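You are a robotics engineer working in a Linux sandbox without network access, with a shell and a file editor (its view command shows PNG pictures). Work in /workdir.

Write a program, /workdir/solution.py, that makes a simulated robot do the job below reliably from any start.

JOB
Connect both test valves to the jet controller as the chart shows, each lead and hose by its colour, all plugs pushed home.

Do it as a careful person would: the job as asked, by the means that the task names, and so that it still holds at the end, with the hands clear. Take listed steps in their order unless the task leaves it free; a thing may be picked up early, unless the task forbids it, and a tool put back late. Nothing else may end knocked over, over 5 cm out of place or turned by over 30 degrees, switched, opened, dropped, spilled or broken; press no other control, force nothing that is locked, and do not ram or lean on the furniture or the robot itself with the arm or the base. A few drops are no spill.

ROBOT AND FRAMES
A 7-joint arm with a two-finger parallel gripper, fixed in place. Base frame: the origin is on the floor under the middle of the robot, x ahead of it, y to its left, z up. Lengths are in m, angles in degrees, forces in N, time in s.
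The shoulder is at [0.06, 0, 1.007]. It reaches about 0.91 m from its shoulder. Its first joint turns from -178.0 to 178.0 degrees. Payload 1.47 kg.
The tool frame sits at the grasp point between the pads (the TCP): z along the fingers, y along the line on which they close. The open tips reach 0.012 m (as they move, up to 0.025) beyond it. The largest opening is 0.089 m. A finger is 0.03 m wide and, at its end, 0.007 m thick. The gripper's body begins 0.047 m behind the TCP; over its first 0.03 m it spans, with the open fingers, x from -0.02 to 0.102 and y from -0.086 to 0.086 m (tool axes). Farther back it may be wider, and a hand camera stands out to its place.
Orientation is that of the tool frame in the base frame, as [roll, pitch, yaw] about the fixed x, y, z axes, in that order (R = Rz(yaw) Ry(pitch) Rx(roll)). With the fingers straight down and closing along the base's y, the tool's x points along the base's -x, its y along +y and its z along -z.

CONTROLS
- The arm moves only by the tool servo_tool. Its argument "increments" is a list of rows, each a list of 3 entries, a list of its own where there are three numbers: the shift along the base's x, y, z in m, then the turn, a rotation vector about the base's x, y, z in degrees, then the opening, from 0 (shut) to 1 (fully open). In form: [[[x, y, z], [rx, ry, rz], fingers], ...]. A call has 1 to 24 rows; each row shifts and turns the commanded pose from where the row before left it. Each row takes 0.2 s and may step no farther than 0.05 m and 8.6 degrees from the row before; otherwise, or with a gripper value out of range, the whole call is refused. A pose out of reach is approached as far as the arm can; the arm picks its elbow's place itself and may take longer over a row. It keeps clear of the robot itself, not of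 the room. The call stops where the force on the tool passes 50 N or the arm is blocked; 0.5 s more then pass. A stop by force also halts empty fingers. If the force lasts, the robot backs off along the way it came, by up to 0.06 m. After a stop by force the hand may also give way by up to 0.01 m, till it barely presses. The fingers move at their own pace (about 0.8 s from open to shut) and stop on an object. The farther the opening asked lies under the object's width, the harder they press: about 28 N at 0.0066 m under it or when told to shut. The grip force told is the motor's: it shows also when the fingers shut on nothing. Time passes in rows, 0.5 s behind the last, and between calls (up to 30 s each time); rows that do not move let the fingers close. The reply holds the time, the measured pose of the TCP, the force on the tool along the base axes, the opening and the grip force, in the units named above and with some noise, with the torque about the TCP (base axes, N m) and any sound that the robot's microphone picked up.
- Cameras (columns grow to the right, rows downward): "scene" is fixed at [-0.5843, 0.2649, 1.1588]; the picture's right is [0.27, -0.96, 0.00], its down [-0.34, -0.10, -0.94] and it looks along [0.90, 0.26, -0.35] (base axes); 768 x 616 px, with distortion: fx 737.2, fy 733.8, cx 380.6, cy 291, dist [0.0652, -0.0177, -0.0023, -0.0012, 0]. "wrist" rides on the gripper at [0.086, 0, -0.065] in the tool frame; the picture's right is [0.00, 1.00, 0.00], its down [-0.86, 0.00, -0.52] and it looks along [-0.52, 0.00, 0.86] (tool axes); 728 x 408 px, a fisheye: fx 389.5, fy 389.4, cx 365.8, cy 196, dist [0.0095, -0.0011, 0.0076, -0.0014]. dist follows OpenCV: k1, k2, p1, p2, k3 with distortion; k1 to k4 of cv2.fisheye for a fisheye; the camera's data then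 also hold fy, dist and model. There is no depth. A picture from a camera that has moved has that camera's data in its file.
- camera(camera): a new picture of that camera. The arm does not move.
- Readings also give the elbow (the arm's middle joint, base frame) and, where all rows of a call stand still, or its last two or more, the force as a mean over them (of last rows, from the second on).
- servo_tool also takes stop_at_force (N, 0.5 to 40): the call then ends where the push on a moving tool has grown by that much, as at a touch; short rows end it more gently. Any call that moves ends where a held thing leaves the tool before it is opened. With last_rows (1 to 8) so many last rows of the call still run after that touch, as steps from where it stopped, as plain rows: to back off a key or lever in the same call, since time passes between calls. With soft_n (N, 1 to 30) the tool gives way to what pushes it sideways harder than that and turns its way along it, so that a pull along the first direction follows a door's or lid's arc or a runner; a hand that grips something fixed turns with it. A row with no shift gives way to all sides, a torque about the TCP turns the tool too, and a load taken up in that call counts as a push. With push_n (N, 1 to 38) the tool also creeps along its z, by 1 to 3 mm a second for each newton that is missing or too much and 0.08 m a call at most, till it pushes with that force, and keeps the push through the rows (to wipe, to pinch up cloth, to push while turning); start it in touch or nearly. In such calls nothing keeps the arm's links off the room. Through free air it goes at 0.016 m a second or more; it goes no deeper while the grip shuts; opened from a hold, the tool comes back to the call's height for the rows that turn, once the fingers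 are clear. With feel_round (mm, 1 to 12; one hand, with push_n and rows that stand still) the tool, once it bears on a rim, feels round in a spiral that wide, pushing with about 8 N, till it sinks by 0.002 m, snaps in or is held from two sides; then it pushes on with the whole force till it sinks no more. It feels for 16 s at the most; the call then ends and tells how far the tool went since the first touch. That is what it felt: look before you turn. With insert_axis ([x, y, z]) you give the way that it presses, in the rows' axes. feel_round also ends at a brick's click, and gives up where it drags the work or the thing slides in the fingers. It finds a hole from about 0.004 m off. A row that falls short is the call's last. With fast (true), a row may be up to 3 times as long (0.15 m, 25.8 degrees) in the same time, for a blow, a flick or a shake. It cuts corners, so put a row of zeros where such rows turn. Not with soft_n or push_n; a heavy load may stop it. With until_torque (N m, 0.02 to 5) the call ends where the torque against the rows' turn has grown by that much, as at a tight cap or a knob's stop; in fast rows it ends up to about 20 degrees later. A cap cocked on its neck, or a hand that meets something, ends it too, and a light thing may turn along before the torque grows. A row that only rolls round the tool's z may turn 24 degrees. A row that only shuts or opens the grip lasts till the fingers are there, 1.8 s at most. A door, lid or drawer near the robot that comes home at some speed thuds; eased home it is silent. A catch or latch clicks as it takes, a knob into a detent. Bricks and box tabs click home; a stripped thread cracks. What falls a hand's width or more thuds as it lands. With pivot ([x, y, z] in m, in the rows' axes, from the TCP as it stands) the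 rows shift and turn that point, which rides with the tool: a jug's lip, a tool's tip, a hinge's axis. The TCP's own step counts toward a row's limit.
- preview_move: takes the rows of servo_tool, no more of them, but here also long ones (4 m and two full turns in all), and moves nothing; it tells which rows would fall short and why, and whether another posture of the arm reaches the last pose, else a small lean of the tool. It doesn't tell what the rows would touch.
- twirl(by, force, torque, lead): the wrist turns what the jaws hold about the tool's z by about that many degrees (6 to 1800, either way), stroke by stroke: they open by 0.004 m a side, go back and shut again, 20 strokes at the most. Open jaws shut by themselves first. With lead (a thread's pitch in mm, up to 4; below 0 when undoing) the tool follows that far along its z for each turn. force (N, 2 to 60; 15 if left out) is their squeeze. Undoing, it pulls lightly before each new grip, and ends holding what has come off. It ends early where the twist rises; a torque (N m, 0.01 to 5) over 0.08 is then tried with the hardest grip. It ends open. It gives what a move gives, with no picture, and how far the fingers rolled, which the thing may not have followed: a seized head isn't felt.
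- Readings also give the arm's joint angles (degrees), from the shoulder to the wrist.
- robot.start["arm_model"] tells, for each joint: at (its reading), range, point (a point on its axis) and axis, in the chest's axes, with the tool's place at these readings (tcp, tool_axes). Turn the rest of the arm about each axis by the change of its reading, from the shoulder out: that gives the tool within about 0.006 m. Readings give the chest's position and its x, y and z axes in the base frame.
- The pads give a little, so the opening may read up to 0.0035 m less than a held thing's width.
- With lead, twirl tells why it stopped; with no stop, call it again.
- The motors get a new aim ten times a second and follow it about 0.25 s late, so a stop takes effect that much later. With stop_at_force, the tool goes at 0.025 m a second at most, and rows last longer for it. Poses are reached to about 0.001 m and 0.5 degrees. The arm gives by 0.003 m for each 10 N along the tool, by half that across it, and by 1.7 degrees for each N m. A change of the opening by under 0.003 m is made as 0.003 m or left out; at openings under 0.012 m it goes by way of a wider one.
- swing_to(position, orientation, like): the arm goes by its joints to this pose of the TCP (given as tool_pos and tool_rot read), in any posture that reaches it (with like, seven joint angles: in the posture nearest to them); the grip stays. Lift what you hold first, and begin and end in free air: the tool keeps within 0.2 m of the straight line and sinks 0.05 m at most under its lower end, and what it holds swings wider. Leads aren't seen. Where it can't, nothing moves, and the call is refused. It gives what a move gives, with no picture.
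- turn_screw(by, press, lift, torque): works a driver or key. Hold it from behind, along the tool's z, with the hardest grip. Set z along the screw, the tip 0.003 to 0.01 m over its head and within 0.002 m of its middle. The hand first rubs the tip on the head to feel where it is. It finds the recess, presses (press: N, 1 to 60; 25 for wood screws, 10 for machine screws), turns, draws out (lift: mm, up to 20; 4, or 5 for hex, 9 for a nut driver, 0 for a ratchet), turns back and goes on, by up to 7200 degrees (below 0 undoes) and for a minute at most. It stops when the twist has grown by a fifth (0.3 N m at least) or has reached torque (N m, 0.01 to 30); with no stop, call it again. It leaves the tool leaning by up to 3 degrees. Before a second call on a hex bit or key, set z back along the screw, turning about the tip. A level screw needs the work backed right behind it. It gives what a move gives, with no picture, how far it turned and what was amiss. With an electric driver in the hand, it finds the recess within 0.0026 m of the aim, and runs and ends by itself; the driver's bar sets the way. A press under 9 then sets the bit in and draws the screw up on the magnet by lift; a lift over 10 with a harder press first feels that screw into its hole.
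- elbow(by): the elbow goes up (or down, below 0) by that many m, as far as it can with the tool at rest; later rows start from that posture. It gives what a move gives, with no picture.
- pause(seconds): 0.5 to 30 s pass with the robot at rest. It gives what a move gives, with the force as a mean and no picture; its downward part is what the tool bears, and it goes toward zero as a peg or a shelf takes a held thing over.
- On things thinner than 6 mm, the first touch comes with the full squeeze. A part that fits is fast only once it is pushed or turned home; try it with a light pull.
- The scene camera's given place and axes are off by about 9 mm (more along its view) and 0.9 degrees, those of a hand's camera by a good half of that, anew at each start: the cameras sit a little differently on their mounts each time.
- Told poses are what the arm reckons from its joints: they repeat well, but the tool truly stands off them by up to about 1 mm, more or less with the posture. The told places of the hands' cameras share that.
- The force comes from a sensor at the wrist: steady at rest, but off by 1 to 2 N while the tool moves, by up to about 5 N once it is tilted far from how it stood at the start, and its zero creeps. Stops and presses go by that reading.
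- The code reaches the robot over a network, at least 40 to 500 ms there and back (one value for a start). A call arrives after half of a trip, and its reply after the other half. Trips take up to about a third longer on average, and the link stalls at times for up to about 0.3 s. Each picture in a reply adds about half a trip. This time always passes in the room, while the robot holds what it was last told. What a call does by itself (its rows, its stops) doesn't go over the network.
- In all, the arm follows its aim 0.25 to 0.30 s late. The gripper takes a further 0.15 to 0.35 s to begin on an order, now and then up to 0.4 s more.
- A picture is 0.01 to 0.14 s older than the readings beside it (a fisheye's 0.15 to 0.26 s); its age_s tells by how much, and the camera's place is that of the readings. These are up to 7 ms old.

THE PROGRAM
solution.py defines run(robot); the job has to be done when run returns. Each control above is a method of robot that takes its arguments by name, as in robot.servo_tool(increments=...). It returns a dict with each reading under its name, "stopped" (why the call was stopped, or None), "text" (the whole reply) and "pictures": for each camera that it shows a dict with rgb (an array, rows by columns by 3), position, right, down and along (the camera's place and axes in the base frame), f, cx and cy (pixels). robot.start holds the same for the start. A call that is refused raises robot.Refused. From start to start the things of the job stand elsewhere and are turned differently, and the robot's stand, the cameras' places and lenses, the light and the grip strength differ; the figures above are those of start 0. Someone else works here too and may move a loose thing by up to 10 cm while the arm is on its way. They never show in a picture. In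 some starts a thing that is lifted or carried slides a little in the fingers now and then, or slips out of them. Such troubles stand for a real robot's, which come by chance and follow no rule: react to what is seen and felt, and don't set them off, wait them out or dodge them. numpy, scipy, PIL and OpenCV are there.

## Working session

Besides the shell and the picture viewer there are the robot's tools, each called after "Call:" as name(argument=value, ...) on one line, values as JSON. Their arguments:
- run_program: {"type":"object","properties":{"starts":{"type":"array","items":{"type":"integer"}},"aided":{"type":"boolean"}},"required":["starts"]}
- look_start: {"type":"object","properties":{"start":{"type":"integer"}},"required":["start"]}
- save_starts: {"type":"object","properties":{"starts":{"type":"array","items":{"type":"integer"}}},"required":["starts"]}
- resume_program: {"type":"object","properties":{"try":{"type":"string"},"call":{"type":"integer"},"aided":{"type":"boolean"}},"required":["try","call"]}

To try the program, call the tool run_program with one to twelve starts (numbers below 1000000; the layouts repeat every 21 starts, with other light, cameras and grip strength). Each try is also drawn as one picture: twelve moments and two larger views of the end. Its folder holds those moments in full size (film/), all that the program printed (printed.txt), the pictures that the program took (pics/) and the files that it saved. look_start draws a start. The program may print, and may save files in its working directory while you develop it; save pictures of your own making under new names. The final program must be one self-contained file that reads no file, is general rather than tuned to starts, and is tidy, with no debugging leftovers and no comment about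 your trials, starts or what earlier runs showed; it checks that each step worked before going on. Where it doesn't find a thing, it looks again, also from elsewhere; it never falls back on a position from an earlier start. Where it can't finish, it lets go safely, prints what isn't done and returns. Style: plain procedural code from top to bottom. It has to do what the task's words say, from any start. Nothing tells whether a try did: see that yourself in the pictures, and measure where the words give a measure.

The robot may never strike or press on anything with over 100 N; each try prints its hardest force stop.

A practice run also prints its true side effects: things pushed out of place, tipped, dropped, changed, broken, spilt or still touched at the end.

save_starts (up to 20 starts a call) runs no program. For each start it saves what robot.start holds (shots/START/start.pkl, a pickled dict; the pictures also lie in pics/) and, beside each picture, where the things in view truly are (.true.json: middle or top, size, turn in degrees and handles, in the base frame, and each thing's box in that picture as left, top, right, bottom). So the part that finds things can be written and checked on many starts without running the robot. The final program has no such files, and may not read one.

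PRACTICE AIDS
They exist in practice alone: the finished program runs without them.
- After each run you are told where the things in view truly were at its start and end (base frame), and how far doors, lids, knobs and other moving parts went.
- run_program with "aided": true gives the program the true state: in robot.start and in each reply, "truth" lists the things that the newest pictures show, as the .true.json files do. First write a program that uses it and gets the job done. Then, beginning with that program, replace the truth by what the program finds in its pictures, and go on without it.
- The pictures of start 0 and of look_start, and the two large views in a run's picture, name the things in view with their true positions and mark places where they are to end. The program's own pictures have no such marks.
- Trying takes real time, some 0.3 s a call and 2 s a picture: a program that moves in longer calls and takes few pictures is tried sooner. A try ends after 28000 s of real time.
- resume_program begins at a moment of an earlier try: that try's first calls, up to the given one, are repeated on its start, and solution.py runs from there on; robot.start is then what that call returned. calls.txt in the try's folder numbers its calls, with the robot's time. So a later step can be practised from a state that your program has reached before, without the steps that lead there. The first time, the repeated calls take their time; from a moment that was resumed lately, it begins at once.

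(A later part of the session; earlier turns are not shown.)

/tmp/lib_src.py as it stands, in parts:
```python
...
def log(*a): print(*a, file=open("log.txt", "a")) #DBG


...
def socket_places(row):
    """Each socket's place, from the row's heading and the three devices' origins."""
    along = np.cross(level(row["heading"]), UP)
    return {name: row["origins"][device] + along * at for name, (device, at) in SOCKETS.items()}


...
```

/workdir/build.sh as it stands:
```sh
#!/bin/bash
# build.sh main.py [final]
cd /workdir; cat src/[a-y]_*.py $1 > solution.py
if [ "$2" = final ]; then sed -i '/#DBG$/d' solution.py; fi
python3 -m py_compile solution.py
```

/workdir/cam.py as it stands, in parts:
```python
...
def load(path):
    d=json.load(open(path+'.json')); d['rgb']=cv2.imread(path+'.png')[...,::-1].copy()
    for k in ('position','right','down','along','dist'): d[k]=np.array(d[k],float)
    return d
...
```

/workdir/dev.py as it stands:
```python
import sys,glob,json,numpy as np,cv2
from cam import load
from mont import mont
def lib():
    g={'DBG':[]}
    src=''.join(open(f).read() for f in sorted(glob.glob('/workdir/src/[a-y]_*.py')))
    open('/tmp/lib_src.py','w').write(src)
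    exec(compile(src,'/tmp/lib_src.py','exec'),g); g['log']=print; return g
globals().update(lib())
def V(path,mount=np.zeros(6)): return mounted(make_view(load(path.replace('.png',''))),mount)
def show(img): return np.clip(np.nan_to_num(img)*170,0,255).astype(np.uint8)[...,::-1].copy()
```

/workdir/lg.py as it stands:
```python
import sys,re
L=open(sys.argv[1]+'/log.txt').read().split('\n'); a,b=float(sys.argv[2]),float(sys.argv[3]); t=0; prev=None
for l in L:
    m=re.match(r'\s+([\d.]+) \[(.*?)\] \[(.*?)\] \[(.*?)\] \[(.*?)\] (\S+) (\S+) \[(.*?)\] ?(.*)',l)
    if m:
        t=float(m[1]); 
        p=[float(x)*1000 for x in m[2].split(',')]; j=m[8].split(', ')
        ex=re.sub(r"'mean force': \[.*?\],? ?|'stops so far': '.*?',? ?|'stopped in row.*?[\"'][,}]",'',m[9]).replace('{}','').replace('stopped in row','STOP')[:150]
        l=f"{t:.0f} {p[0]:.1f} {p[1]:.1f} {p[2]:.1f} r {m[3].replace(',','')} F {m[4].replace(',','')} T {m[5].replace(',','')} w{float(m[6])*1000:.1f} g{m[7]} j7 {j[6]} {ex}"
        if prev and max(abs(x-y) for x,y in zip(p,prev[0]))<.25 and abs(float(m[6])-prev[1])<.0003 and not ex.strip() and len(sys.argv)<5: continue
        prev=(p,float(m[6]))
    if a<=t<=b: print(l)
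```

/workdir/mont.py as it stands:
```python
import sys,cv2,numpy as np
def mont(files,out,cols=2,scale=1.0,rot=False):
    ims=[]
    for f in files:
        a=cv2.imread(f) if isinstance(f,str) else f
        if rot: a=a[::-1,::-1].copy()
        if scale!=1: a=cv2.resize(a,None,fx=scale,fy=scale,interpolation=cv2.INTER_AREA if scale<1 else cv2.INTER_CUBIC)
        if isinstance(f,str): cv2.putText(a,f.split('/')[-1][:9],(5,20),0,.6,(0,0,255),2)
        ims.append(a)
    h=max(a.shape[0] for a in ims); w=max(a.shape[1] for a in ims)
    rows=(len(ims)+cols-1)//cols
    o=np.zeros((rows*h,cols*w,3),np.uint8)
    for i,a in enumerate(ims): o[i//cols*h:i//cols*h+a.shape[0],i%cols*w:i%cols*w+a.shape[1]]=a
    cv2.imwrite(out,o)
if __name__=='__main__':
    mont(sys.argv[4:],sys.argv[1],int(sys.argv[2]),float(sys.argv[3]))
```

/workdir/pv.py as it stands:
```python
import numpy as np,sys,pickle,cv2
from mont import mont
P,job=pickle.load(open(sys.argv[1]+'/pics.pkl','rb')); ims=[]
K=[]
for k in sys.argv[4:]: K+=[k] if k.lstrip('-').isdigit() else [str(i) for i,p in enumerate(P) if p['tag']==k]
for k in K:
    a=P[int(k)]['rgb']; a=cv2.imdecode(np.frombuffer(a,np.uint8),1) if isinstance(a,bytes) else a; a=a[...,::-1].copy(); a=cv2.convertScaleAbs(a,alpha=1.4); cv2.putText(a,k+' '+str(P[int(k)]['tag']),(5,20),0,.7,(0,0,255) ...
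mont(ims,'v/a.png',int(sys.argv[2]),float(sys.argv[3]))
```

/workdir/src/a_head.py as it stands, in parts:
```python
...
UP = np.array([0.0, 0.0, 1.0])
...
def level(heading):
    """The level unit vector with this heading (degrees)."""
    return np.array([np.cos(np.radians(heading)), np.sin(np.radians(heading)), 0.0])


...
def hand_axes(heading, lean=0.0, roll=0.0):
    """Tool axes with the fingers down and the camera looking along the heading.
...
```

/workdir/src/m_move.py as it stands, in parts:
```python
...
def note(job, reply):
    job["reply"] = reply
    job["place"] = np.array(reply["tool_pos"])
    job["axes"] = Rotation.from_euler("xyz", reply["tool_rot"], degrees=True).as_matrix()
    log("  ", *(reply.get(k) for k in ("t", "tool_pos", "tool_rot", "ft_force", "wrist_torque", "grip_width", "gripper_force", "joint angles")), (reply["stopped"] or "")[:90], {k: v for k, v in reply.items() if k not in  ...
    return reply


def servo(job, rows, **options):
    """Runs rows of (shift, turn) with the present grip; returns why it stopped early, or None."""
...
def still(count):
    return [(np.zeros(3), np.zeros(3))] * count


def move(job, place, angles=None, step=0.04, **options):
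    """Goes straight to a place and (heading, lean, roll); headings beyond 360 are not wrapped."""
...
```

```bash
cd /workdir; python3 lg.py runs/011_start0 50 70 | cut -c1-200; python3 lg.py runs/011_start0 515 590 | grep -v '^PIC' | cut -c1-260; python3 pv.py runs/011_start0 3 0.66 over | cat
```

```text
55 75.8 531.9 787.4 r -165.0 0.1 -1.1 F -0.1 -0.2 0.2 T 0.02 -0.01 0.0 w22.4 g0.1 j7 124.4  
56 75.8 533.0 786.9 r -164.9 0.1 -1.1 F 0.0 -0.1 0.2 T 0.01 0.0 0.0 w22.4 g0.1 j7 124.5  
59 76.4 535.7 772.4 r -164.6 -0.4 -1.1 F 0.3 -2.7 1.3 T 0.2 -0.01 -0.02 w22.0 g0.1 j7 127.2 STOP 6: the force on the tool changed by as much as was asked; the commanded pos {
grasp [179.   0.  15.] depth -2.6 front [-21.6  -0.3  27.5] rise -1.3
60 76.2 535.4 772.5 r -164.8 -0.5 -1.5 F -0.1 -1.9 0.5 T 0.12 0.0 0.02 w22.0 g0.1 j7 127.5  
62 75.2 525.4 810.5 r -164.9 -0.1 -1.1 F 0.0 0.0 -0.1 T 0.0 -0.02 0.0 w22.4 g0.1 j7 120.7  
PIC 11 done
64 75.8 504.5 890.3 r -165.4 0.2 -1.5 F 0.2 0.4 0.2 T -0.05 0.01 0.0 w22.4 g0.2 j7 105.2  
68 248.7 393.4 1098.3 r -179.7 -6.0 -89.8 F 0.0 -0.3 0.1 T 0.04 0.01 0.0 w88.9 g0.2 j7 145.0  
PIC 12 over
FOUND yellow VALVE A TRIG [(np.float64(0.7), array([5.4000e-02, 5.4500e-01, 7.4600e-01, 1.7825e+02, 0.0000e+00])), (np.float64(0.68), array([0.468, 0.547, 0.746, 0.   , 0.   ]))]
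515 224.7 557.9 805.9 r 179.3 -5.2 -89.1 F -0.4 -0.7 -1.2 T 0.03 -0.05 0.04 w14.1 g28.0 j7 143.0 STOP 3: it sank and bears again, or is held from two sides; the commanded pose i {'the tool went since the first touch': [0.0013, 0.0066, 0.0025], 
entered -7.3 stopped in row 3: it sank and bears again, or is held from two sides; the commanded pose is now the measured one
518 224.0 557.8 805.2 r 179.9 -4.0 -89.9 F -0.6 -3.0 0.1 T 0.04 0.0 0.04 w14.1 g27.5 j7 143.4  
push -7.0 [-0.6 -2.8  0.3]
519 224.2 558.1 805.3 r 179.9 -4.1 -89.9 F -2.0 -6.5 2.2 T -0.01 0.0 0.07 w14.1 g28.1 j7 143.5  
push -6.8 [-1.8 -6.5  2.1]
520 224.2 558.2 805.0 r 179.9 -3.5 -89.9 F -2.2 -8.3 2.5 T 0.01 0.01 0.08 w14.1 g28.1 j7 143.2  
push -6.5 [-1.9 -8.   2.4]
push -6.4 [-0.8 -8.3  1. ]
push -6.5 [ -2.2 -11.5   2.7]
push -6.4 [ -0.9 -10.5   1.8]
525 223.9 558.4 805.0 r 180.0 -3.6 -90.3 F -2.3 -14.7 2.2 T -0.11 -0.02 0.09 w14.1 g28.2 j7 143.8  
push -6.3 [ -2.3 -14.7   2.4]
push -6.2 [ -1.  -13.8   1.5]
527 224.3 559.5 804.6 r 179.7 -3.6 -89.8 F -1.1 -15.3 1.3 T -0.12 0.0 0.06 w14.1 g28.1 j7 143.3  
push -5.2 [ -1.2 -16.4   2. ]
push -5.1 [ -0.8 -16.6   1.5]
530 224.1 561.3 803.9 r 179.9 -3.7 -90.2 F -0.4 -15.5 -0.3 T -0.16 -0.01 0.05 w14.1 g27.9 j7 143.9  
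push -3.4 [ -0.9 -16.8   0.6]
push -3.4 [ -0.8 -19.6   1.5]
532 224.1 563.6 803.9 r 179.9 -3.6 -90.1 F -0.6 -17.6 -0.2 T -0.21 -0.01 0.03 w14.1 g27.5 j7 143.9  
push -1.1 [ -0.7 -17.8  -0.1]
533 224.0 565.2 803.6 r 180.0 -3.3 -90.0 F 0.1 -16.1 -0.9 T -0.23 -0.07 0.0 w14.1 g27.7 j7 143.8  {'heard': 'snap'}
push 0.6 [  0.1 -16.4  -0.9]
PUSHED True
538 224.0 565.2 803.6 r 179.8 -3.3 -90.0 F 1.9 -2.1 -3.8 T -0.03 -0.09 -0.04 w13.7 g28.2 j7 143.8  
542 224.1 565.3 803.6 r -180.0 -3.4 -89.8 F 0.2 -1.2 -0.7 T 0.07 -0.1 -0.02 w14.1 g27.7 j7 143.7  
543 223.2 565.8 803.9 r -180.0 -3.4 -89.7 F -0.2 -0.3 0.0 T 0.06 -0.03 0.01 w22.4 g0.0 j7 143.8  
545 223.4 568.1 844.8 r 180.0 -3.3 -90.3 F -0.1 -0.1 -0.3 T 0.04 -0.02 0.01 w22.4 g0.0 j7 145.9  
546 223.5 567.8 844.3 r 180.0 -3.4 -90.3 F -0.1 0.0 -0.3 T 0.01 -0.02 0.01 w22.4 g0.1 j7 145.9  
547 223.4 569.9 889.1 r 180.0 -3.4 -89.8 F -0.2 -0.3 0.0 T 0.06 -0.03 0.01 w22.4 g0.1 j7 147.1  
549 249.3 395.3 1098.5 r -179.9 -5.8 -89.8 F -0.4 0.0 0.0 T 0.01 -0.04 0.02 w88.9 g0.1 j7 159.9  
550 250.1 395.2 1098.4 r -179.9 -6.0 -89.9 F -0.1 0.1 0.0 T 0.0 -0.01 0.02 w88.9 g0.2 j7 159.7  
FOUND green VALVE B AIR [(np.float64(0.86), array([  0.137,   0.484,   0.746, 133.75 ,   0.   ])), (np.float64(0.73), array([0.566, 0.499, 0.746, 4.5  , 0.   ]))]
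554 166.8 494.8 861.3 r 165.6 -11.7 -43.5 F -0.4 -0.4 -0.1 T 0.08 -0.06 0.04 w88.9 g0.0 j7 107.9  
558 125.2 451.7 859.5 r -165.9 -11.8 -46.3 F 0.0 0.3 0.1 T -0.03 0.0 0.0 w88.9 g0.1 j7 143.0  
measured green 0.98 [  0.1373   0.4804   0.7499 136.5     -1.5   ] ('err(al,ac,z)', [-0.6, 0.7, -0.8], 'yaw', -11.5, 'tilt', 87, -1.5)
plan (0.0, array([0.15249811, 0.465917  , 0.76697676]), (np.float64(136.5), 0, 0))
560 152.2 466.3 891.3 r -179.7 0.3 -43.7 F 0.1 0.0 -0.2 T 0.02 0.0 0.02 w22.4 g0.1 j7 114.4  
565 152.5 465.4 786.9 r -180.0 -0.2 -43.7 F -0.1 0.1 -0.1 T -0.01 -0.03 0.03 w22.4 g0.0 j7 102.7  
566 152.4 466.6 786.9 r 180.0 -0.2 -43.2 F 0.0 0.0 -0.1 T 0.01 -0.01 0.01 w22.4 g0.0 j7 102.2  
567 152.4 465.5 787.2 r 179.6 0.1 -43.7 F -0.1 0.0 0.0 T 0.03 -0.03 0.02 w22.4 g0.0 j7 102.2  
568 152.8 465.8 765.5 r -179.7 0.2 -43.2 F -0.1 -0.3 0.1 T 0.05 -0.03 0.01 w22.4 g0.1 j7 99.7  
grasp [136.   0.   0.] depth 9.3 front [-21.2   0.1  15.7] rise -1.7
570 152.8 465.7 765.5 r -179.8 0.2 -43.2 F -0.1 -0.4 0.3 T 0.07 0.0 0.03 w14.1 g28.1 j7 99.7  
577 152.7 465.5 888.8 r -179.9 -0.2 -43.7 F 0.0 0.5 -1.4 T 0.02 -0.02 0.0 w13.7 g27.9 j7 114.2  
578 152.6 465.4 888.5 r -180.0 -0.2 -43.7 F 0.1 0.4 -1.3 T 0.02 -0.02 0.0 w13.7 g28.2 j7 114.2  
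held [-0.0212  0.0157 -1.7015] ([-21.4, -0.2, 14.5], 87)
581 188.6 472.7 883.8 r -179.9 0.3 -49.4 F -2.6 1.8 -2.2 T 0.1 0.03 -0.05 w13.7 g27.9 j7 111.6 STOP 3: the force on the tool changed by as much as was asked; the commanded pos {
582 194.7 475.5 881.1 r 179.7 0.7 -50.6 F -3.6 2.4 -2.8 T 0.15 0.1 -0.08 w13.7 g28.1 j7 111.0 STOP 2: the force on the tool changed by as much as was asked; the commanded pos {
584 200.9 478.6 878.6 r 179.5 1.2 -52.0 F -2.7 1.7 -1.9 T 0.09 0.03 -0.04 w13.7 g28.4 j7 110.6 STOP 2: the force on the tool changed by as much as was asked; the commanded pos {
585 206.8 482.2 875.7 r 179.3 1.2 -53.5 F -3.2 2.0 -2.2 T 0.1 0.08 -0.06 w13.7 g28.2 j7 110.6 STOP 1: the force on the tool changed by as much as was asked; the commanded pos {
586 211.1 485.4 873.6 r 179.1 1.6 -54.6 F -3.0 1.8 -1.6 T 0.04 0.02 -0.04 w13.7 g27.7 j7 110.5 STOP 1: the force on the tool changed by as much as was asked; the commanded pos {
588 215.5 489.2 871.7 r 178.7 1.9 -55.9 F -2.7 1.8 -1.4 T 0.05 0.12 -0.05 w13.7 g28.4 j7 110.5 STOP 1: the force on the tool changed by as much as was asked; the commanded pos {
589 217.6 487.7 872.0 r 178.7 2.0 -55.9 F -0.9 0.5 -0.6 T 0.02 0.01 -0.01 w22.4 g0.1 j7 110.3  
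```

View /workdir/v/a.png

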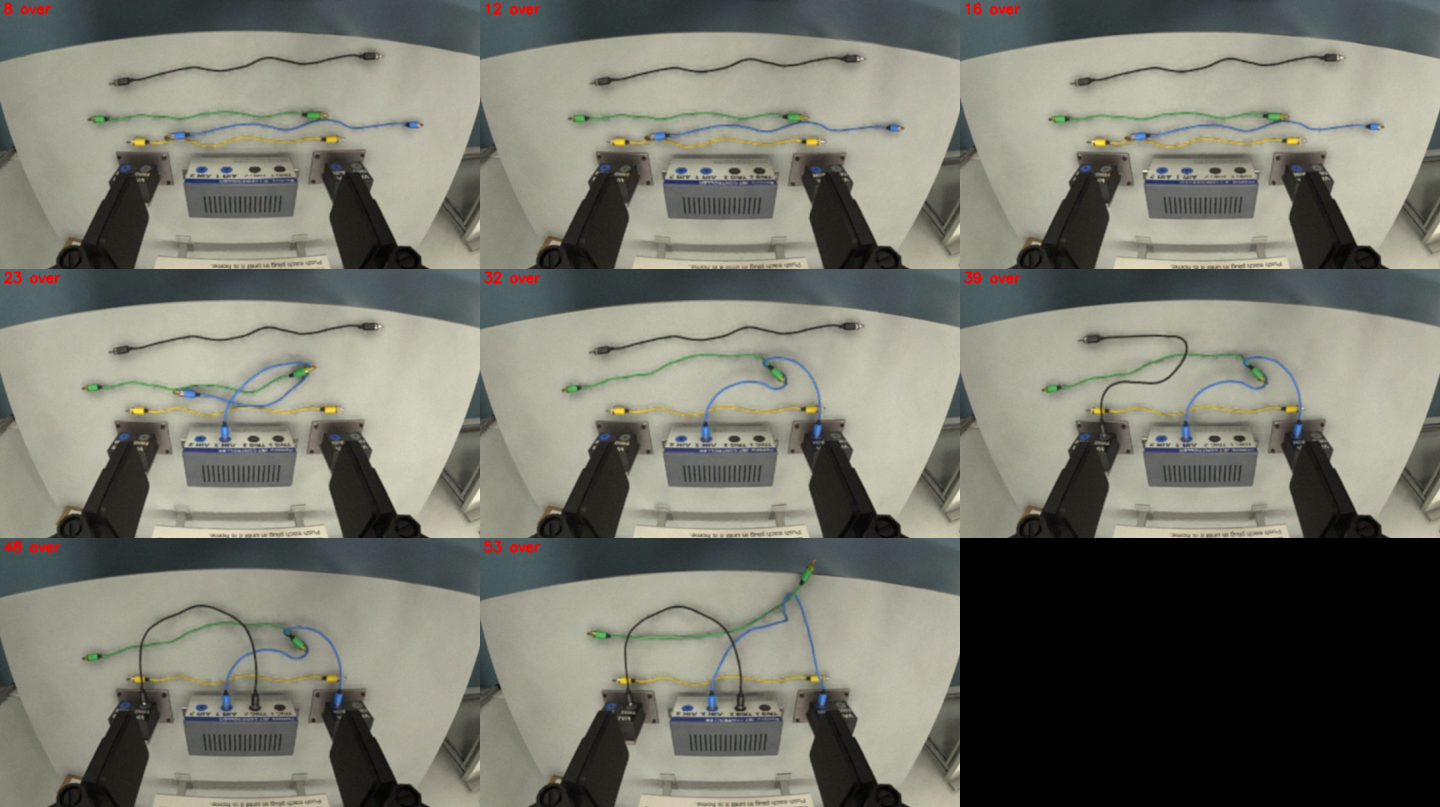

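```bash
cd /workdir; ls runs/011_start0/film; python3 - <<'E'
import cv2,glob
from mont import mont
F=sorted(glob.glob('runs/011_start0/film/*'))
a=cv2.imread(F[2]); b=cv2.imread(F[7]); c=cv2.imread(F[4]); print(a.shape)
mont([cv2.convertScaleAbs(cv2.resize(x,None,fx=3,fy=3,interpolation=cv2.INTER_CUBIC),alpha=1.7) for x in (a[270:470,190:390],b[330:530,340:540],c[400:600,130:330])],'v/a.png',3,.85)
E
python3 lg.py runs/011_start0 343 347 | cut -c1-100
```

```text
00_0s.png
01_39s.png
02_60s.png
03_97s.png
04_120s.png
05_196s.png
06_240s.png
07_345s.png
08_438s.png
09_581s.png
10_670s.png
11_707s.png
(400, 640, 3)
345 19.9 376.4 764.7 r 180.0 0.0 3.6 F -0.2 -0.1 0.3 T 0.01 -0.06 0.02 w21.7 g0.0 j7 88.4 STOP 6: th
grasp [184.   0.   0.] depth 5.8 front [-20.9   0.1  16.8] rise 7.5
346 19.9 376.3 764.8 r 180.0 0.0 3.6 F -0.3 -0.5 0.2 T 0.05 -0.05 0.01 w14.1 g28.1 j7 88.5  Traceback (most recent call last):
  File "<stdin>", line 5, in <module>
cv2.error: OpenCV(4.12.0) /io/opencv/modules/imgproc/src/resize.cpp:4208: error: (-215:Assertion failed) !ssize.empty() in function 'resize'
```

View /workdir/v/a.png

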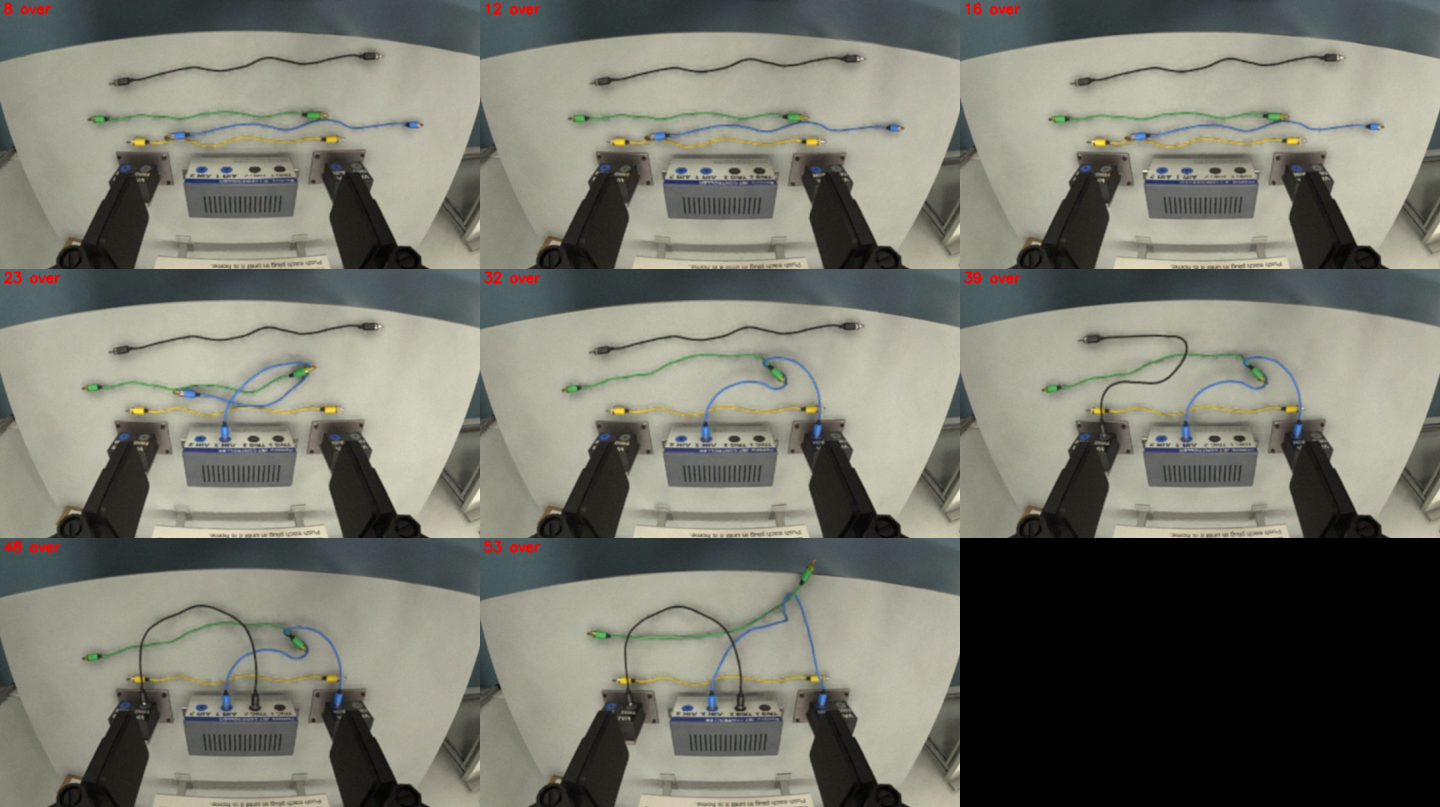

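```bash
cd /workdir; python3 - <<'E'
import cv2,glob
from mont import mont
F=sorted(glob.glob('runs/011_start0/film/*'))
a=cv2.imread(F[2]); b=cv2.imread(F[7]); c=cv2.imread(F[4]); print(a.shape)
mont([cv2.convertScaleAbs(cv2.resize(x,None,fx=4,fy=4,interpolation=cv2.INTER_CUBIC),alpha=1.7) for x in (a[170:310,200:330],b[210:350,290:420],c[250:390,160:290])],'v/a.png',3,.9)
E
```

```text
(400, 640, 3)
```

View /workdir/v/a.png

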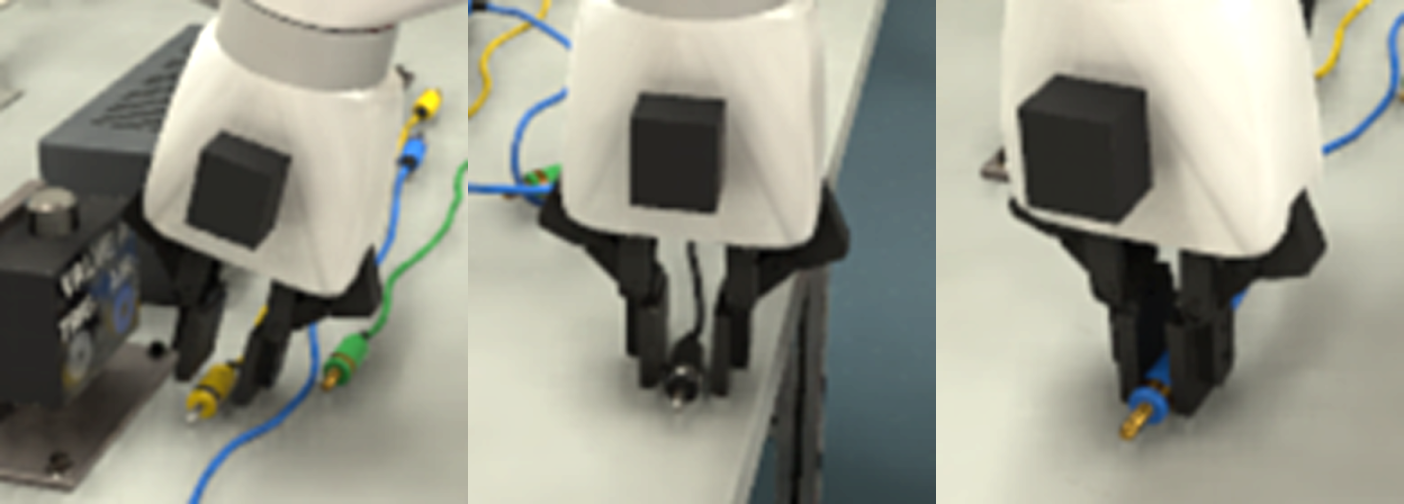

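```bash
cd /workdir; cat > x5.py <<'E'
def tp(job):
    job["truth"]=job["robot"].camera(camera="wrist")["truth"]; log([ (t["centre"],t["yaw"],t["tilt"]) for t in job["truth"] if t["name"]=="green hose plug" and t["centre"][2]>.77])
def back(job,n,R0,y):
    for k in range(30):
        F=np.array(job["reply"]["ft_force"]); lat=F-n*(F@n)
        rv=Rotation.from_matrix(R0@job["axes"].T).as_rotvec(degrees=True)
        st=servo(job,[(-n*(0.004 if F[1]<10 else 0.0015)+lat*0.00015,rv*0.7)])
        if job["place"][1]<y or F[1]>28: break
def run(robot):
    _,job=pickle.load(open(f"/workdir/runs/006_start0/pics.pkl","rb")); job["robot"]=robot; job["angles"]=np.array((90,0,0.)); job["grip"]=0.; job["filled"]=[]
    note(job,robot.pause(seconds=0.5)); n=level(90); R0=hand_axes(90); S=socket_places(job["row"])["AIR 2"]
    p0=job["place"].copy()
    log("enter"); servo(job,[(n*0.0035,np.zeros(3))]*5); tp(job)
    log("regrasp"); job["grip"]=.022/.089; servo(job,still(1)); tp(job)
    move(job,S-n*0.031,(90,0,0),step=0.01); tp(job)
    job["grip"]=0.; servo(job,still(1)); tp(job)
    log("push"); servo(job,still(12),push_n=34,insert_axis=list(n),soft_n=2); tp(job)
    back(job,n,R0,0.558); tp(job)
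    log("again"); move(job,S-n*0.030,(90,0,0),step=0.01); tp(job)
    servo(job,still(10),push_n=34,insert_axis=list(n)); tp(job)
    back(job,n,R0,0.558); tp(job)
    log("shoulder"); move(job,S-n*0.030,(90,0,0),step=0.01); tp(job)
    job["grip"]=.022/.089; servo(job,still(1)); move(job,S-n*0.056,(90,0,0),step=0.01); job["grip"]=0.; servo(job,still(1)); tp(job)
    ref=job["place"].copy(); ff=np.zeros(3)
    for k in range(14):
        e=ref-job["place"]; e-=n*(e@n); F=np.array(job["reply"]["ft_force"]); lat=F-n*(F@n)
        rv=Rotation.from_matrix(R0@job["axes"].T).as_rotvec(degrees=True)
        c=0.6*(e+lat*0.00015); ff+=0.4*c
        servo(job,[(n*0.0025+c+ff,rv*0.7)])
        if job["reply"].get("heard") or job["reply"]["ft_force"][1]<-42: break
    tp(job)
E
./build.sh x5.py
```

```text
(no output)
```

Call:
resume_program(try="006_start0", call=225, aided=true)

```text
start 0: the program ran to its end; ended at 275 s after 56 calls; force stops 0; side effects: green hose a is still touched; picture: runs/012_start0/film.png
truly, at the start (base frame, m): blue air hose middle [0.123, 0.517, 0.743]; blue hose plug middle [-0.125, 0.514, 0.747], turned 90.0 degrees; blue hose plug middle [0.371, 0.534, 0.747], turned 97.0 degrees; black trigger lead middle [0.239, 0.401, 0.743]; black plug middle [0.011, 0.377, 0.747], turned 96.0 degrees; black plug middle [0.469, 0.422, 0.747], turned 96.0 degrees; green air hose middle [0.323, 0.494, 0.743]; green hose plug middle [0.111, 0.493, 0.747], turned 88.0 degrees; green hose plug middle [0.536, 0.496, 0.747], turned -90.0 degrees; yellow trigger lead middle [0.261, 0.548, 0.743]; yellow plug middle [0.067, 0.544, 0.747], turned 91.0 degrees; yellow plug middle [0.455, 0.547, 0.747], turned 91.0 degrees
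truly, at the end (base frame, m): blue air hose middle [0.123, 0.517, 0.743]; blue hose plug middle [-0.125, 0.514, 0.747], turned 89.0 degrees; blue hose plug middle [0.371, 0.533, 0.747], turned 97.0 degrees; black trigger lead middle [0.24, 0.399, 0.743]; black plug middle [0.011, 0.377, 0.747], turned 96.0 degrees; black plug middle [0.469, 0.422, 0.747], turned -84.0 degrees; green air hose middle [0.366, 0.464, 0.759]; green hose plug middle [0.322, 0.56, 0.773], turned -151.0 degrees; green hose plug middle [0.532, 0.495, 0.747], turned -94.0 degrees; yellow trigger lead middle [0.261, 0.547, 0.743]; yellow plug middle [0.067, 0.543, 0.747], turned 90.0 degrees; yellow plug middle [0.456, 0.544, 0.747], turned -91.0 degrees
```

```bash
cd /workdir; python3 lg.py runs/012_start0 0 1000 all | cut -c1-170
```

```text
232 321.5 545.1 804.0 r -179.7 0.0 -90.1 F 0.0 -0.1 -0.1 T 0.02 0.0 0.0 w13.7 g27.3 j7 135.5  
enter
233 321.8 557.8 803.7 r -179.9 -0.4 -90.1 F -2.6 -11.1 4.1 T 0.01 0.06 0.09 w13.7 g27.3 j7 136.7  
[([0.322, 0.567, 0.785], 180.0, 89)]
regrasp
235 321.8 557.8 803.8 r -179.9 -0.5 -90.1 F 0.0 -0.3 -0.1 T 0.05 -0.01 0.01 w22.4 g0.1 j7 136.7  
[([0.322, 0.567, 0.785], 180.0, 89)]
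236 321.2 557.4 785.8 r -179.8 0.8 -89.8 F -0.1 -0.5 0.3 T 0.08 -0.03 0.02 w22.4 g0.0 j7 135.2  
[([0.322, 0.567, 0.785], 180.0, 89)]
238 321.7 557.2 785.9 r -179.8 0.7 -89.9 F 1.2 -0.4 0.2 T 0.07 -0.03 -0.04 w13.7 g27.8 j7 135.3  
[([0.322, 0.567, 0.786], 179.0, 89)]
push
241 322.0 566.4 784.5 r 179.7 -0.8 -89.9 F -1.4 -32.0 0.8 T -0.01 -0.02 0.0 w13.3 g28.6 j7 136.9  {'heard': 'snap', }
[([0.322, 0.573, 0.785], -180.0, 90)]
241 321.8 566.5 784.4 r -180.0 -0.4 -90.1 F 3.6 -19.0 -4.0 T -0.24 -0.02 -0.03 w13.3 g28.1 j7 137.0  
242 321.9 566.4 784.2 r -179.7 0.3 -89.9 F 4.4 -12.0 -5.1 T -0.24 -0.02 -0.13 w13.3 g27.7 j7 136.5  
243 321.8 566.4 784.1 r -180.0 0.7 -90.0 F 7.1 -2.8 -8.3 T -0.24 -0.05 -0.16 w13.3 g27.6 j7 136.2  
244 321.9 566.4 784.3 r 179.9 0.4 -89.6 F 7.6 3.0 -7.9 T -0.21 0.01 -0.22 w13.3 g27.8 j7 136.0  
245 321.7 566.3 784.3 r -179.6 0.6 -90.0 F 8.4 11.3 -9.6 T -0.24 -0.03 -0.21 w13.3 g27.5 j7 136.5  
245 321.8 566.3 784.5 r -180.0 0.2 -89.7 F 6.8 11.7 -8.1 T -0.2 -0.02 -0.19 w13.3 g28.0 j7 136.3  
246 321.9 566.3 784.4 r -180.0 0.4 -89.6 F 5.9 13.9 -1.9 T -0.17 -0.01 -0.17 w13.3 g27.8 j7 136.0  
247 321.8 566.2 784.6 r 179.9 0.0 -89.9 F 6.2 16.6 -1.6 T -0.14 0.03 -0.16 w13.3 g28.0 j7 136.6  
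248 322.1 565.3 784.6 r 179.8 -0.1 -89.8 F 4.3 15.3 -0.6 T -0.12 0.02 -0.11 w13.3 g28.0 j7 136.4  
249 321.5 563.4 784.4 r 179.8 0.0 -90.0 F 3.5 15.9 -0.7 T -0.13 -0.05 -0.1 w13.3 g27.8 j7 136.4  
249 321.9 562.4 784.3 r -179.7 0.2 -89.7 F 2.9 15.7 -0.9 T -0.16 -0.04 -0.09 w13.3 g27.8 j7 136.2  
250 322.7 553.5 784.6 r 179.9 0.0 -90.0 F -2.5 -0.4 0.2 T 0.02 -0.01 0.09 w13.3 g27.8 j7 135.7  {'heard': 'pop', }
[([0.323, 0.56, 0.785], 180.0, 90)]
again
251 322.8 553.4 784.7 r 179.9 -0.1 -90.0 F -2.7 -1.5 0.2 T 0.0 -0.04 0.08 w13.3 g28.2 j7 135.8  
[([0.323, 0.56, 0.785], 180.0, 90)]
254 322.2 563.4 783.8 r 179.6 -1.0 -90.1 F -12.2 -34.1 9.9 T 0.2 -0.04 0.33 w13.7 g27.8 j7 137.2  
[([0.322, 0.569, 0.784], -179.0, 91)]
255 321.9 563.4 783.7 r 180.0 -0.7 -90.4 F -5.2 -18.2 2.1 T -0.16 -0.09 0.25 w13.3 g28.0 j7 137.4  
255 321.9 563.4 783.6 r -179.6 -0.1 -90.4 F -1.4 -9.4 -1.4 T -0.31 -0.09 0.12 w13.3 g27.9 j7 137.3  
256 321.9 563.4 783.6 r -180.0 0.4 -90.0 F 2.0 -0.9 -7.1 T -0.36 -0.09 -0.05 w13.3 g28.0 j7 136.4  
257 321.9 562.8 783.5 r -179.9 0.5 -90.1 F 4.0 4.5 -8.8 T -0.22 -0.02 -0.12 w13.3 g27.7 j7 136.5  
258 321.9 560.9 783.6 r -179.9 0.3 -89.7 F 3.4 6.7 -2.2 T -0.23 -0.02 -0.1 w13.3 g27.7 j7 136.1  
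259 322.2 554.2 785.2 r -179.9 0.5 -89.6 F -0.5 -0.7 0.0 T -0.03 -0.03 0.02 w13.3 g27.2 j7 135.3  
[([0.323, 0.559, 0.786], -179.0, 91)]
shoulder
259 322.3 552.8 785.5 r 179.8 -0.1 -90.0 F -0.1 -0.3 -0.2 T 0.05 -0.01 0.0 w13.3 g27.4 j7 135.9  
[([0.322, 0.558, 0.786], -180.0, 90)]
261 322.0 552.9 785.0 r 179.8 -0.1 -90.5 F 0.1 0.0 -0.2 T 0.02 0.02 0.0 w22.0 g0.6 j7 136.4  
262 321.6 528.1 785.8 r 179.8 0.0 -90.0 F -0.1 0.1 0.1 T 0.02 -0.02 0.02 w22.0 g0.6 j7 134.1  
263 321.4 528.1 785.8 r -179.9 0.0 -90.0 F 0.0 -0.2 0.1 T 0.05 0.01 0.01 w13.7 g27.7 j7 134.3  
[([0.322, 0.535, 0.774], -151.0, 71)]
264 321.8 530.4 785.5 r -179.8 0.0 -90.0 F -0.2 -0.1 -0.1 T 0.03 -0.02 0.01 w13.7 g27.2 j7 134.5  
265 321.3 533.2 785.9 r -179.8 0.0 -90.0 F -0.3 -0.1 0.1 T 0.02 -0.04 0.01 w13.7 g27.6 j7 134.7  
266 321.3 535.5 785.8 r 179.6 -0.1 -90.0 F -0.2 -0.2 0.1 T 0.04 -0.02 0.0 w13.7 g27.5 j7 134.7  
266 321.4 538.6 786.0 r -179.9 0.1 -90.0 F -0.8 -0.2 0.1 T 0.06 -0.1 -0.01 w13.7 g28.0 j7 135.1  
267 321.0 540.2 786.1 r -179.8 0.1 -90.0 F -0.3 -0.3 -0.1 T 0.05 -0.06 0.01 w13.7 g28.3 j7 135.3  
268 321.8 542.3 785.4 r 179.7 -0.1 -90.0 F -0.1 -0.6 0.0 T 0.12 -0.01 0.0 w13.7 g28.0 j7 135.3  
269 321.2 545.1 786.0 r 179.7 -0.1 -90.0 F -0.3 -0.6 -0.1 T 0.1 -0.06 0.0 w13.7 g27.7 j7 135.5  
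270 320.8 547.9 785.9 r -179.8 0.1 -90.0 F -0.1 -0.1 0.1 T 0.04 -0.01 0.01 w13.7 g28.1 j7 135.9  
270 321.3 550.7 786.3 r -179.8 0.1 -90.0 F -0.2 -0.3 -0.1 T 0.06 -0.03 0.01 w13.7 g27.8 j7 136.1  
271 321.8 553.1 785.0 r -179.8 0.0 -90.1 F 0.0 -1.1 -0.2 T 0.04 -0.05 0.0 w13.7 g27.8 j7 136.3  
272 321.5 553.3 785.3 r 179.6 -0.5 -89.6 F -1.4 -6.4 1.4 T -0.04 -0.04 0.04 w13.7 g28.2 j7 136.0  
273 321.3 553.3 785.0 r 179.8 -0.5 -90.2 F -2.2 -10.3 2.3 T -0.07 -0.02 0.06 w13.7 g27.4 j7 136.7  
274 321.7 553.3 784.9 r 179.7 -0.5 -89.9 F -2.8 -15.1 2.1 T -0.2 0.02 0.09 w13.7 g28.1 j7 136.3  
275 321.5 553.3 784.9 r -179.9 -0.6 -90.2 F -2.0 -16.7 1.4 T -0.25 -0.01 0.06 w13.7 g27.8 j7 136.9  
[([0.322, 0.56, 0.773], -151.0, 70)]
```

```bash
cd /workdir; python3 - <<'E'
s=open('x5.py').read()
a=s.index('    log("regrasp")')
s=s[:a]+'''    for N,soft,dz in ((38,2,0),(30,1,0.002)):
        log("shoulder"); job["grip"]=.022/.089; servo(job,still(1)); move(job,S-n*0.054+dz*UP,(90,0,0),step=0.015); job["grip"]=0.; servo(job,still(1)); tp(job)
        for k in range(2):
            servo(job,still(7),push_n=N,insert_axis=list(n),soft_n=soft); tp(job)
            if job["reply"].get("heard"): break
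        log("ease"); servo(job,[(-n*0.003,np.zeros(3))]*4,soft_n=2); tp(job)
        job["grip"]=.022/.089; servo(job,still(1)); move(job,S-n*0.024,(90,0,0),step=0.015); tp(job)
        if dz: break
        job["grip"]=0.; servo(job,still(1))
        back(job,n,R0,0.555); move(job,S-n*0.027,(90,0,0),step=0.003); tp(job)
'''
open('x5.py','w').write(s)
E
./build.sh x5.py
```

```text
(no output)
```

Call:
resume_program(try="006_start0", call=225, aided=true)

```text
start 0: the program ran to its end; ended at 266 s after 39 calls; force stops 0; side effects: none; picture: runs/013_start0/film.png
truly, at the start (base frame, m): blue air hose middle [0.123, 0.517, 0.743]; blue hose plug middle [-0.125, 0.514, 0.747], turned 90.0 degrees; blue hose plug middle [0.371, 0.534, 0.747], turned 97.0 degrees; black trigger lead middle [0.239, 0.401, 0.743]; black plug middle [0.011, 0.377, 0.747], turned 96.0 degrees; black plug middle [0.469, 0.422, 0.747], turned 96.0 degrees; green air hose middle [0.323, 0.494, 0.743]; green hose plug middle [0.111, 0.493, 0.747], turned 88.0 degrees; green hose plug middle [0.536, 0.496, 0.747], turned -90.0 degrees; yellow trigger lead middle [0.261, 0.548, 0.743]; yellow plug middle [0.067, 0.544, 0.747], turned 91.0 degrees; yellow plug middle [0.455, 0.547, 0.747], turned 91.0 degrees
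truly, at the end (base frame, m): blue air hose middle [0.123, 0.517, 0.743]; blue hose plug middle [-0.125, 0.514, 0.747], turned 89.0 degrees; blue hose plug middle [0.371, 0.534, 0.747], turned 97.0 degrees; black trigger lead middle [0.239, 0.401, 0.743]; black plug middle [0.011, 0.377, 0.747], turned 96.0 degrees; black plug middle [0.469, 0.422, 0.747], turned 96.0 degrees; green air hose middle [0.362, 0.454, 0.747]; green hose plug middle [0.322, 0.556, 0.751], turned -35.0 degrees; green hose plug middle [0.533, 0.505, 0.747], turned -60.0 degrees; yellow trigger lead middle [0.261, 0.547, 0.743]; yellow plug middle [0.067, 0.544, 0.747], turned 90.0 degrees; yellow plug middle [0.456, 0.545, 0.747], turned 89.0 degrees
```

```bash
cd /workdir; python3 lg.py runs/013_start0 0 1000 all | cut -c1-170
```

```text
232 321.5 545.1 804.0 r -179.7 0.0 -90.1 F -0.2 -0.1 -0.1 T 0.01 -0.01 0.0 w13.7 g27.3 j7 135.5  
enter
233 321.8 557.8 803.8 r -179.9 -0.5 -90.1 F -2.9 -11.5 4.4 T -0.01 0.05 0.09 w13.7 g27.3 j7 136.7  
[([0.322, 0.567, 0.785], 180.0, 89)]
shoulder
235 321.8 557.8 803.8 r -179.9 -0.5 -90.1 F 0.0 -0.3 -0.2 T 0.06 0.0 0.0 w22.4 g0.1 j7 136.8  
236 321.2 534.6 785.1 r -179.8 0.9 -90.1 F -0.1 -0.3 0.1 T 0.04 0.01 0.01 w22.4 g0.0 j7 133.6  
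238 321.6 533.9 784.6 r -179.8 0.8 -89.7 F 0.5 -2.6 0.1 T 0.03 0.0 -0.03 w7.6 g28.4 j7 133.2  
[([0.322, 0.567, 0.785], 180.0, 89)]
240 321.7 540.4 784.8 r 179.9 -0.3 -90.1 F 0.3 -23.8 -1.0 T 0.07 0.0 0.0 w7.6 g27.6 j7 134.8  {'heard': 'snap', }
[([0.322, 0.573, 0.785], 180.0, 89)]
ease
241 321.5 540.2 784.6 r -179.8 1.9 -88.7 F 4.5 -2.0 -6.8 T -0.09 -0.01 -0.14 w7.6 g28.1 j7 132.2  
[([0.322, 0.573, 0.785], 179.0, 89)]
243 321.6 540.4 784.8 r -179.7 1.9 -88.7 F -0.2 -0.3 -0.1 T 0.06 -0.03 0.0 w22.0 g0.1 j7 132.2  
244 318.3 561.9 789.3 r -180.0 0.8 -89.8 F -0.4 -0.1 0.0 T 0.02 -0.06 0.01 w22.0 g0.0 j7 136.1  
[([0.322, 0.573, 0.785], -180.0, 89)]
245 321.4 562.1 789.7 r -179.8 0.8 -90.1 F 4.1 1.7 0.1 T 0.02 -0.07 -0.11 w13.7 g27.8 j7 136.2  
246 321.5 562.1 789.9 r -179.8 0.6 -90.0 F 6.5 11.3 -0.1 T 0.02 -0.08 -0.19 w13.7 g27.7 j7 136.3  
247 321.7 562.1 790.0 r 179.7 0.4 -89.8 F 5.5 13.7 -0.1 T 0.06 -0.1 -0.18 w13.7 g27.7 j7 136.0  
247 321.5 562.0 790.0 r -179.7 0.2 -89.9 F 5.7 15.4 -1.1 T 0.16 -0.08 -0.16 w13.7 g27.7 j7 136.6  
248 321.6 562.0 790.0 r 179.8 0.2 -89.9 F 4.3 17.2 -0.2 T 0.16 -0.1 -0.14 w13.7 g27.4 j7 136.3  
249 321.7 561.9 790.0 r 179.9 0.2 -89.8 F 4.7 20.6 -0.7 T 0.18 -0.11 -0.16 w13.7 g28.1 j7 136.3  
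250 321.7 561.7 790.0 r 179.9 0.2 -89.8 F 5.2 23.0 -1.8 T 0.12 -0.1 -0.17 w13.7 g27.5 j7 136.2  
250 321.5 561.2 789.9 r -180.0 0.1 -90.1 F 5.1 24.6 -2.3 T 0.11 -0.1 -0.15 w13.7 g28.1 j7 136.6  
251 321.6 560.7 790.0 r 179.9 0.1 -90.0 F 4.4 26.9 -2.8 T 0.04 -0.09 -0.14 w13.7 g27.8 j7 136.4  
252 327.0 545.9 788.5 r 179.9 -0.9 -90.2 F 0.6 -1.0 0.1 T 0.12 0.03 0.02 w13.7 g27.9 j7 135.7  {'heard': 'pop', }
254 324.2 548.0 785.0 r 179.9 -0.9 -90.5 F 0.1 -16.4 4.3 T 0.09 -0.05 -0.01 w13.3 g28.2 j7 136.3  
[([0.325, 0.559, 0.78], 179.0, 88)]
shoulder
256 324.1 548.1 784.8 r 179.9 -0.9 -90.4 F 0.0 -0.3 0.2 T 0.06 0.0 0.01 w22.0 g0.1 j7 136.2  
257 316.8 539.7 788.1 r -179.8 0.5 -89.7 F -0.1 -0.2 0.1 T 0.03 -0.01 0.0 w22.0 g0.0 j7 134.9  
258 317.1 538.8 788.2 r -179.8 0.5 -89.7 F -0.3 -0.2 -0.1 T 0.04 -0.06 0.01 w0.0 g22.2 j7 134.8  
[]
260 318.0 568.7 787.8 r -179.9 0.8 -89.6 F -10.3 -32.0 11.2 T 0.74 -0.17 0.12 w0.0 g21.1 j7 137.0  
[]
262 317.9 568.9 787.7 r -179.8 1.2 -90.1 F -0.3 -28.8 0.1 T 0.35 -0.24 0.03 w0.0 g21.8 j7 137.2  
[]
ease
264 314.4 568.6 792.0 r -179.2 1.5 -88.7 F 1.6 -5.3 -2.4 T -0.12 -0.07 -0.05 w0.0 g21.6 j7 136.4  
[]
266 314.3 568.4 791.9 r -179.2 1.4 -88.8 F -0.7 -1.0 -0.2 T 0.02 -0.05 -0.01 w22.0 g0.0 j7 136.5  
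266 318.9 564.6 788.8 r 179.7 0.8 -89.6 F 0.0 -0.2 0.1 T 0.05 0.0 -0.01 w22.0 g0.1 j7 136.4  
[]
```

```bash
cd /workdir; python3 - <<'E'
from dev import *
import pickle
P,job=pickle.load(open('runs/011_start0/pics.pkl','rb'))
ims=[]
for i,p in enumerate(P):
    if p['tag'] in('carry','done') and i>16:
        a=cv2.imdecode(np.frombuffer(p['rgb'],np.uint8),1)[190:408,290:440,::-1].copy()
        a=cv2.resize(cv2.convertScaleAbs(a,alpha=1.7),None,fx=1.3,fy=1.3,interpolation=cv2.INTER_CUBIC); cv2.putText(a,str(i),(3,15),0,.5,(0,0,255),1); ims.append(a)
mont(ims,'v/a.png',7,1.0)
E
```

```text
(no output)
```

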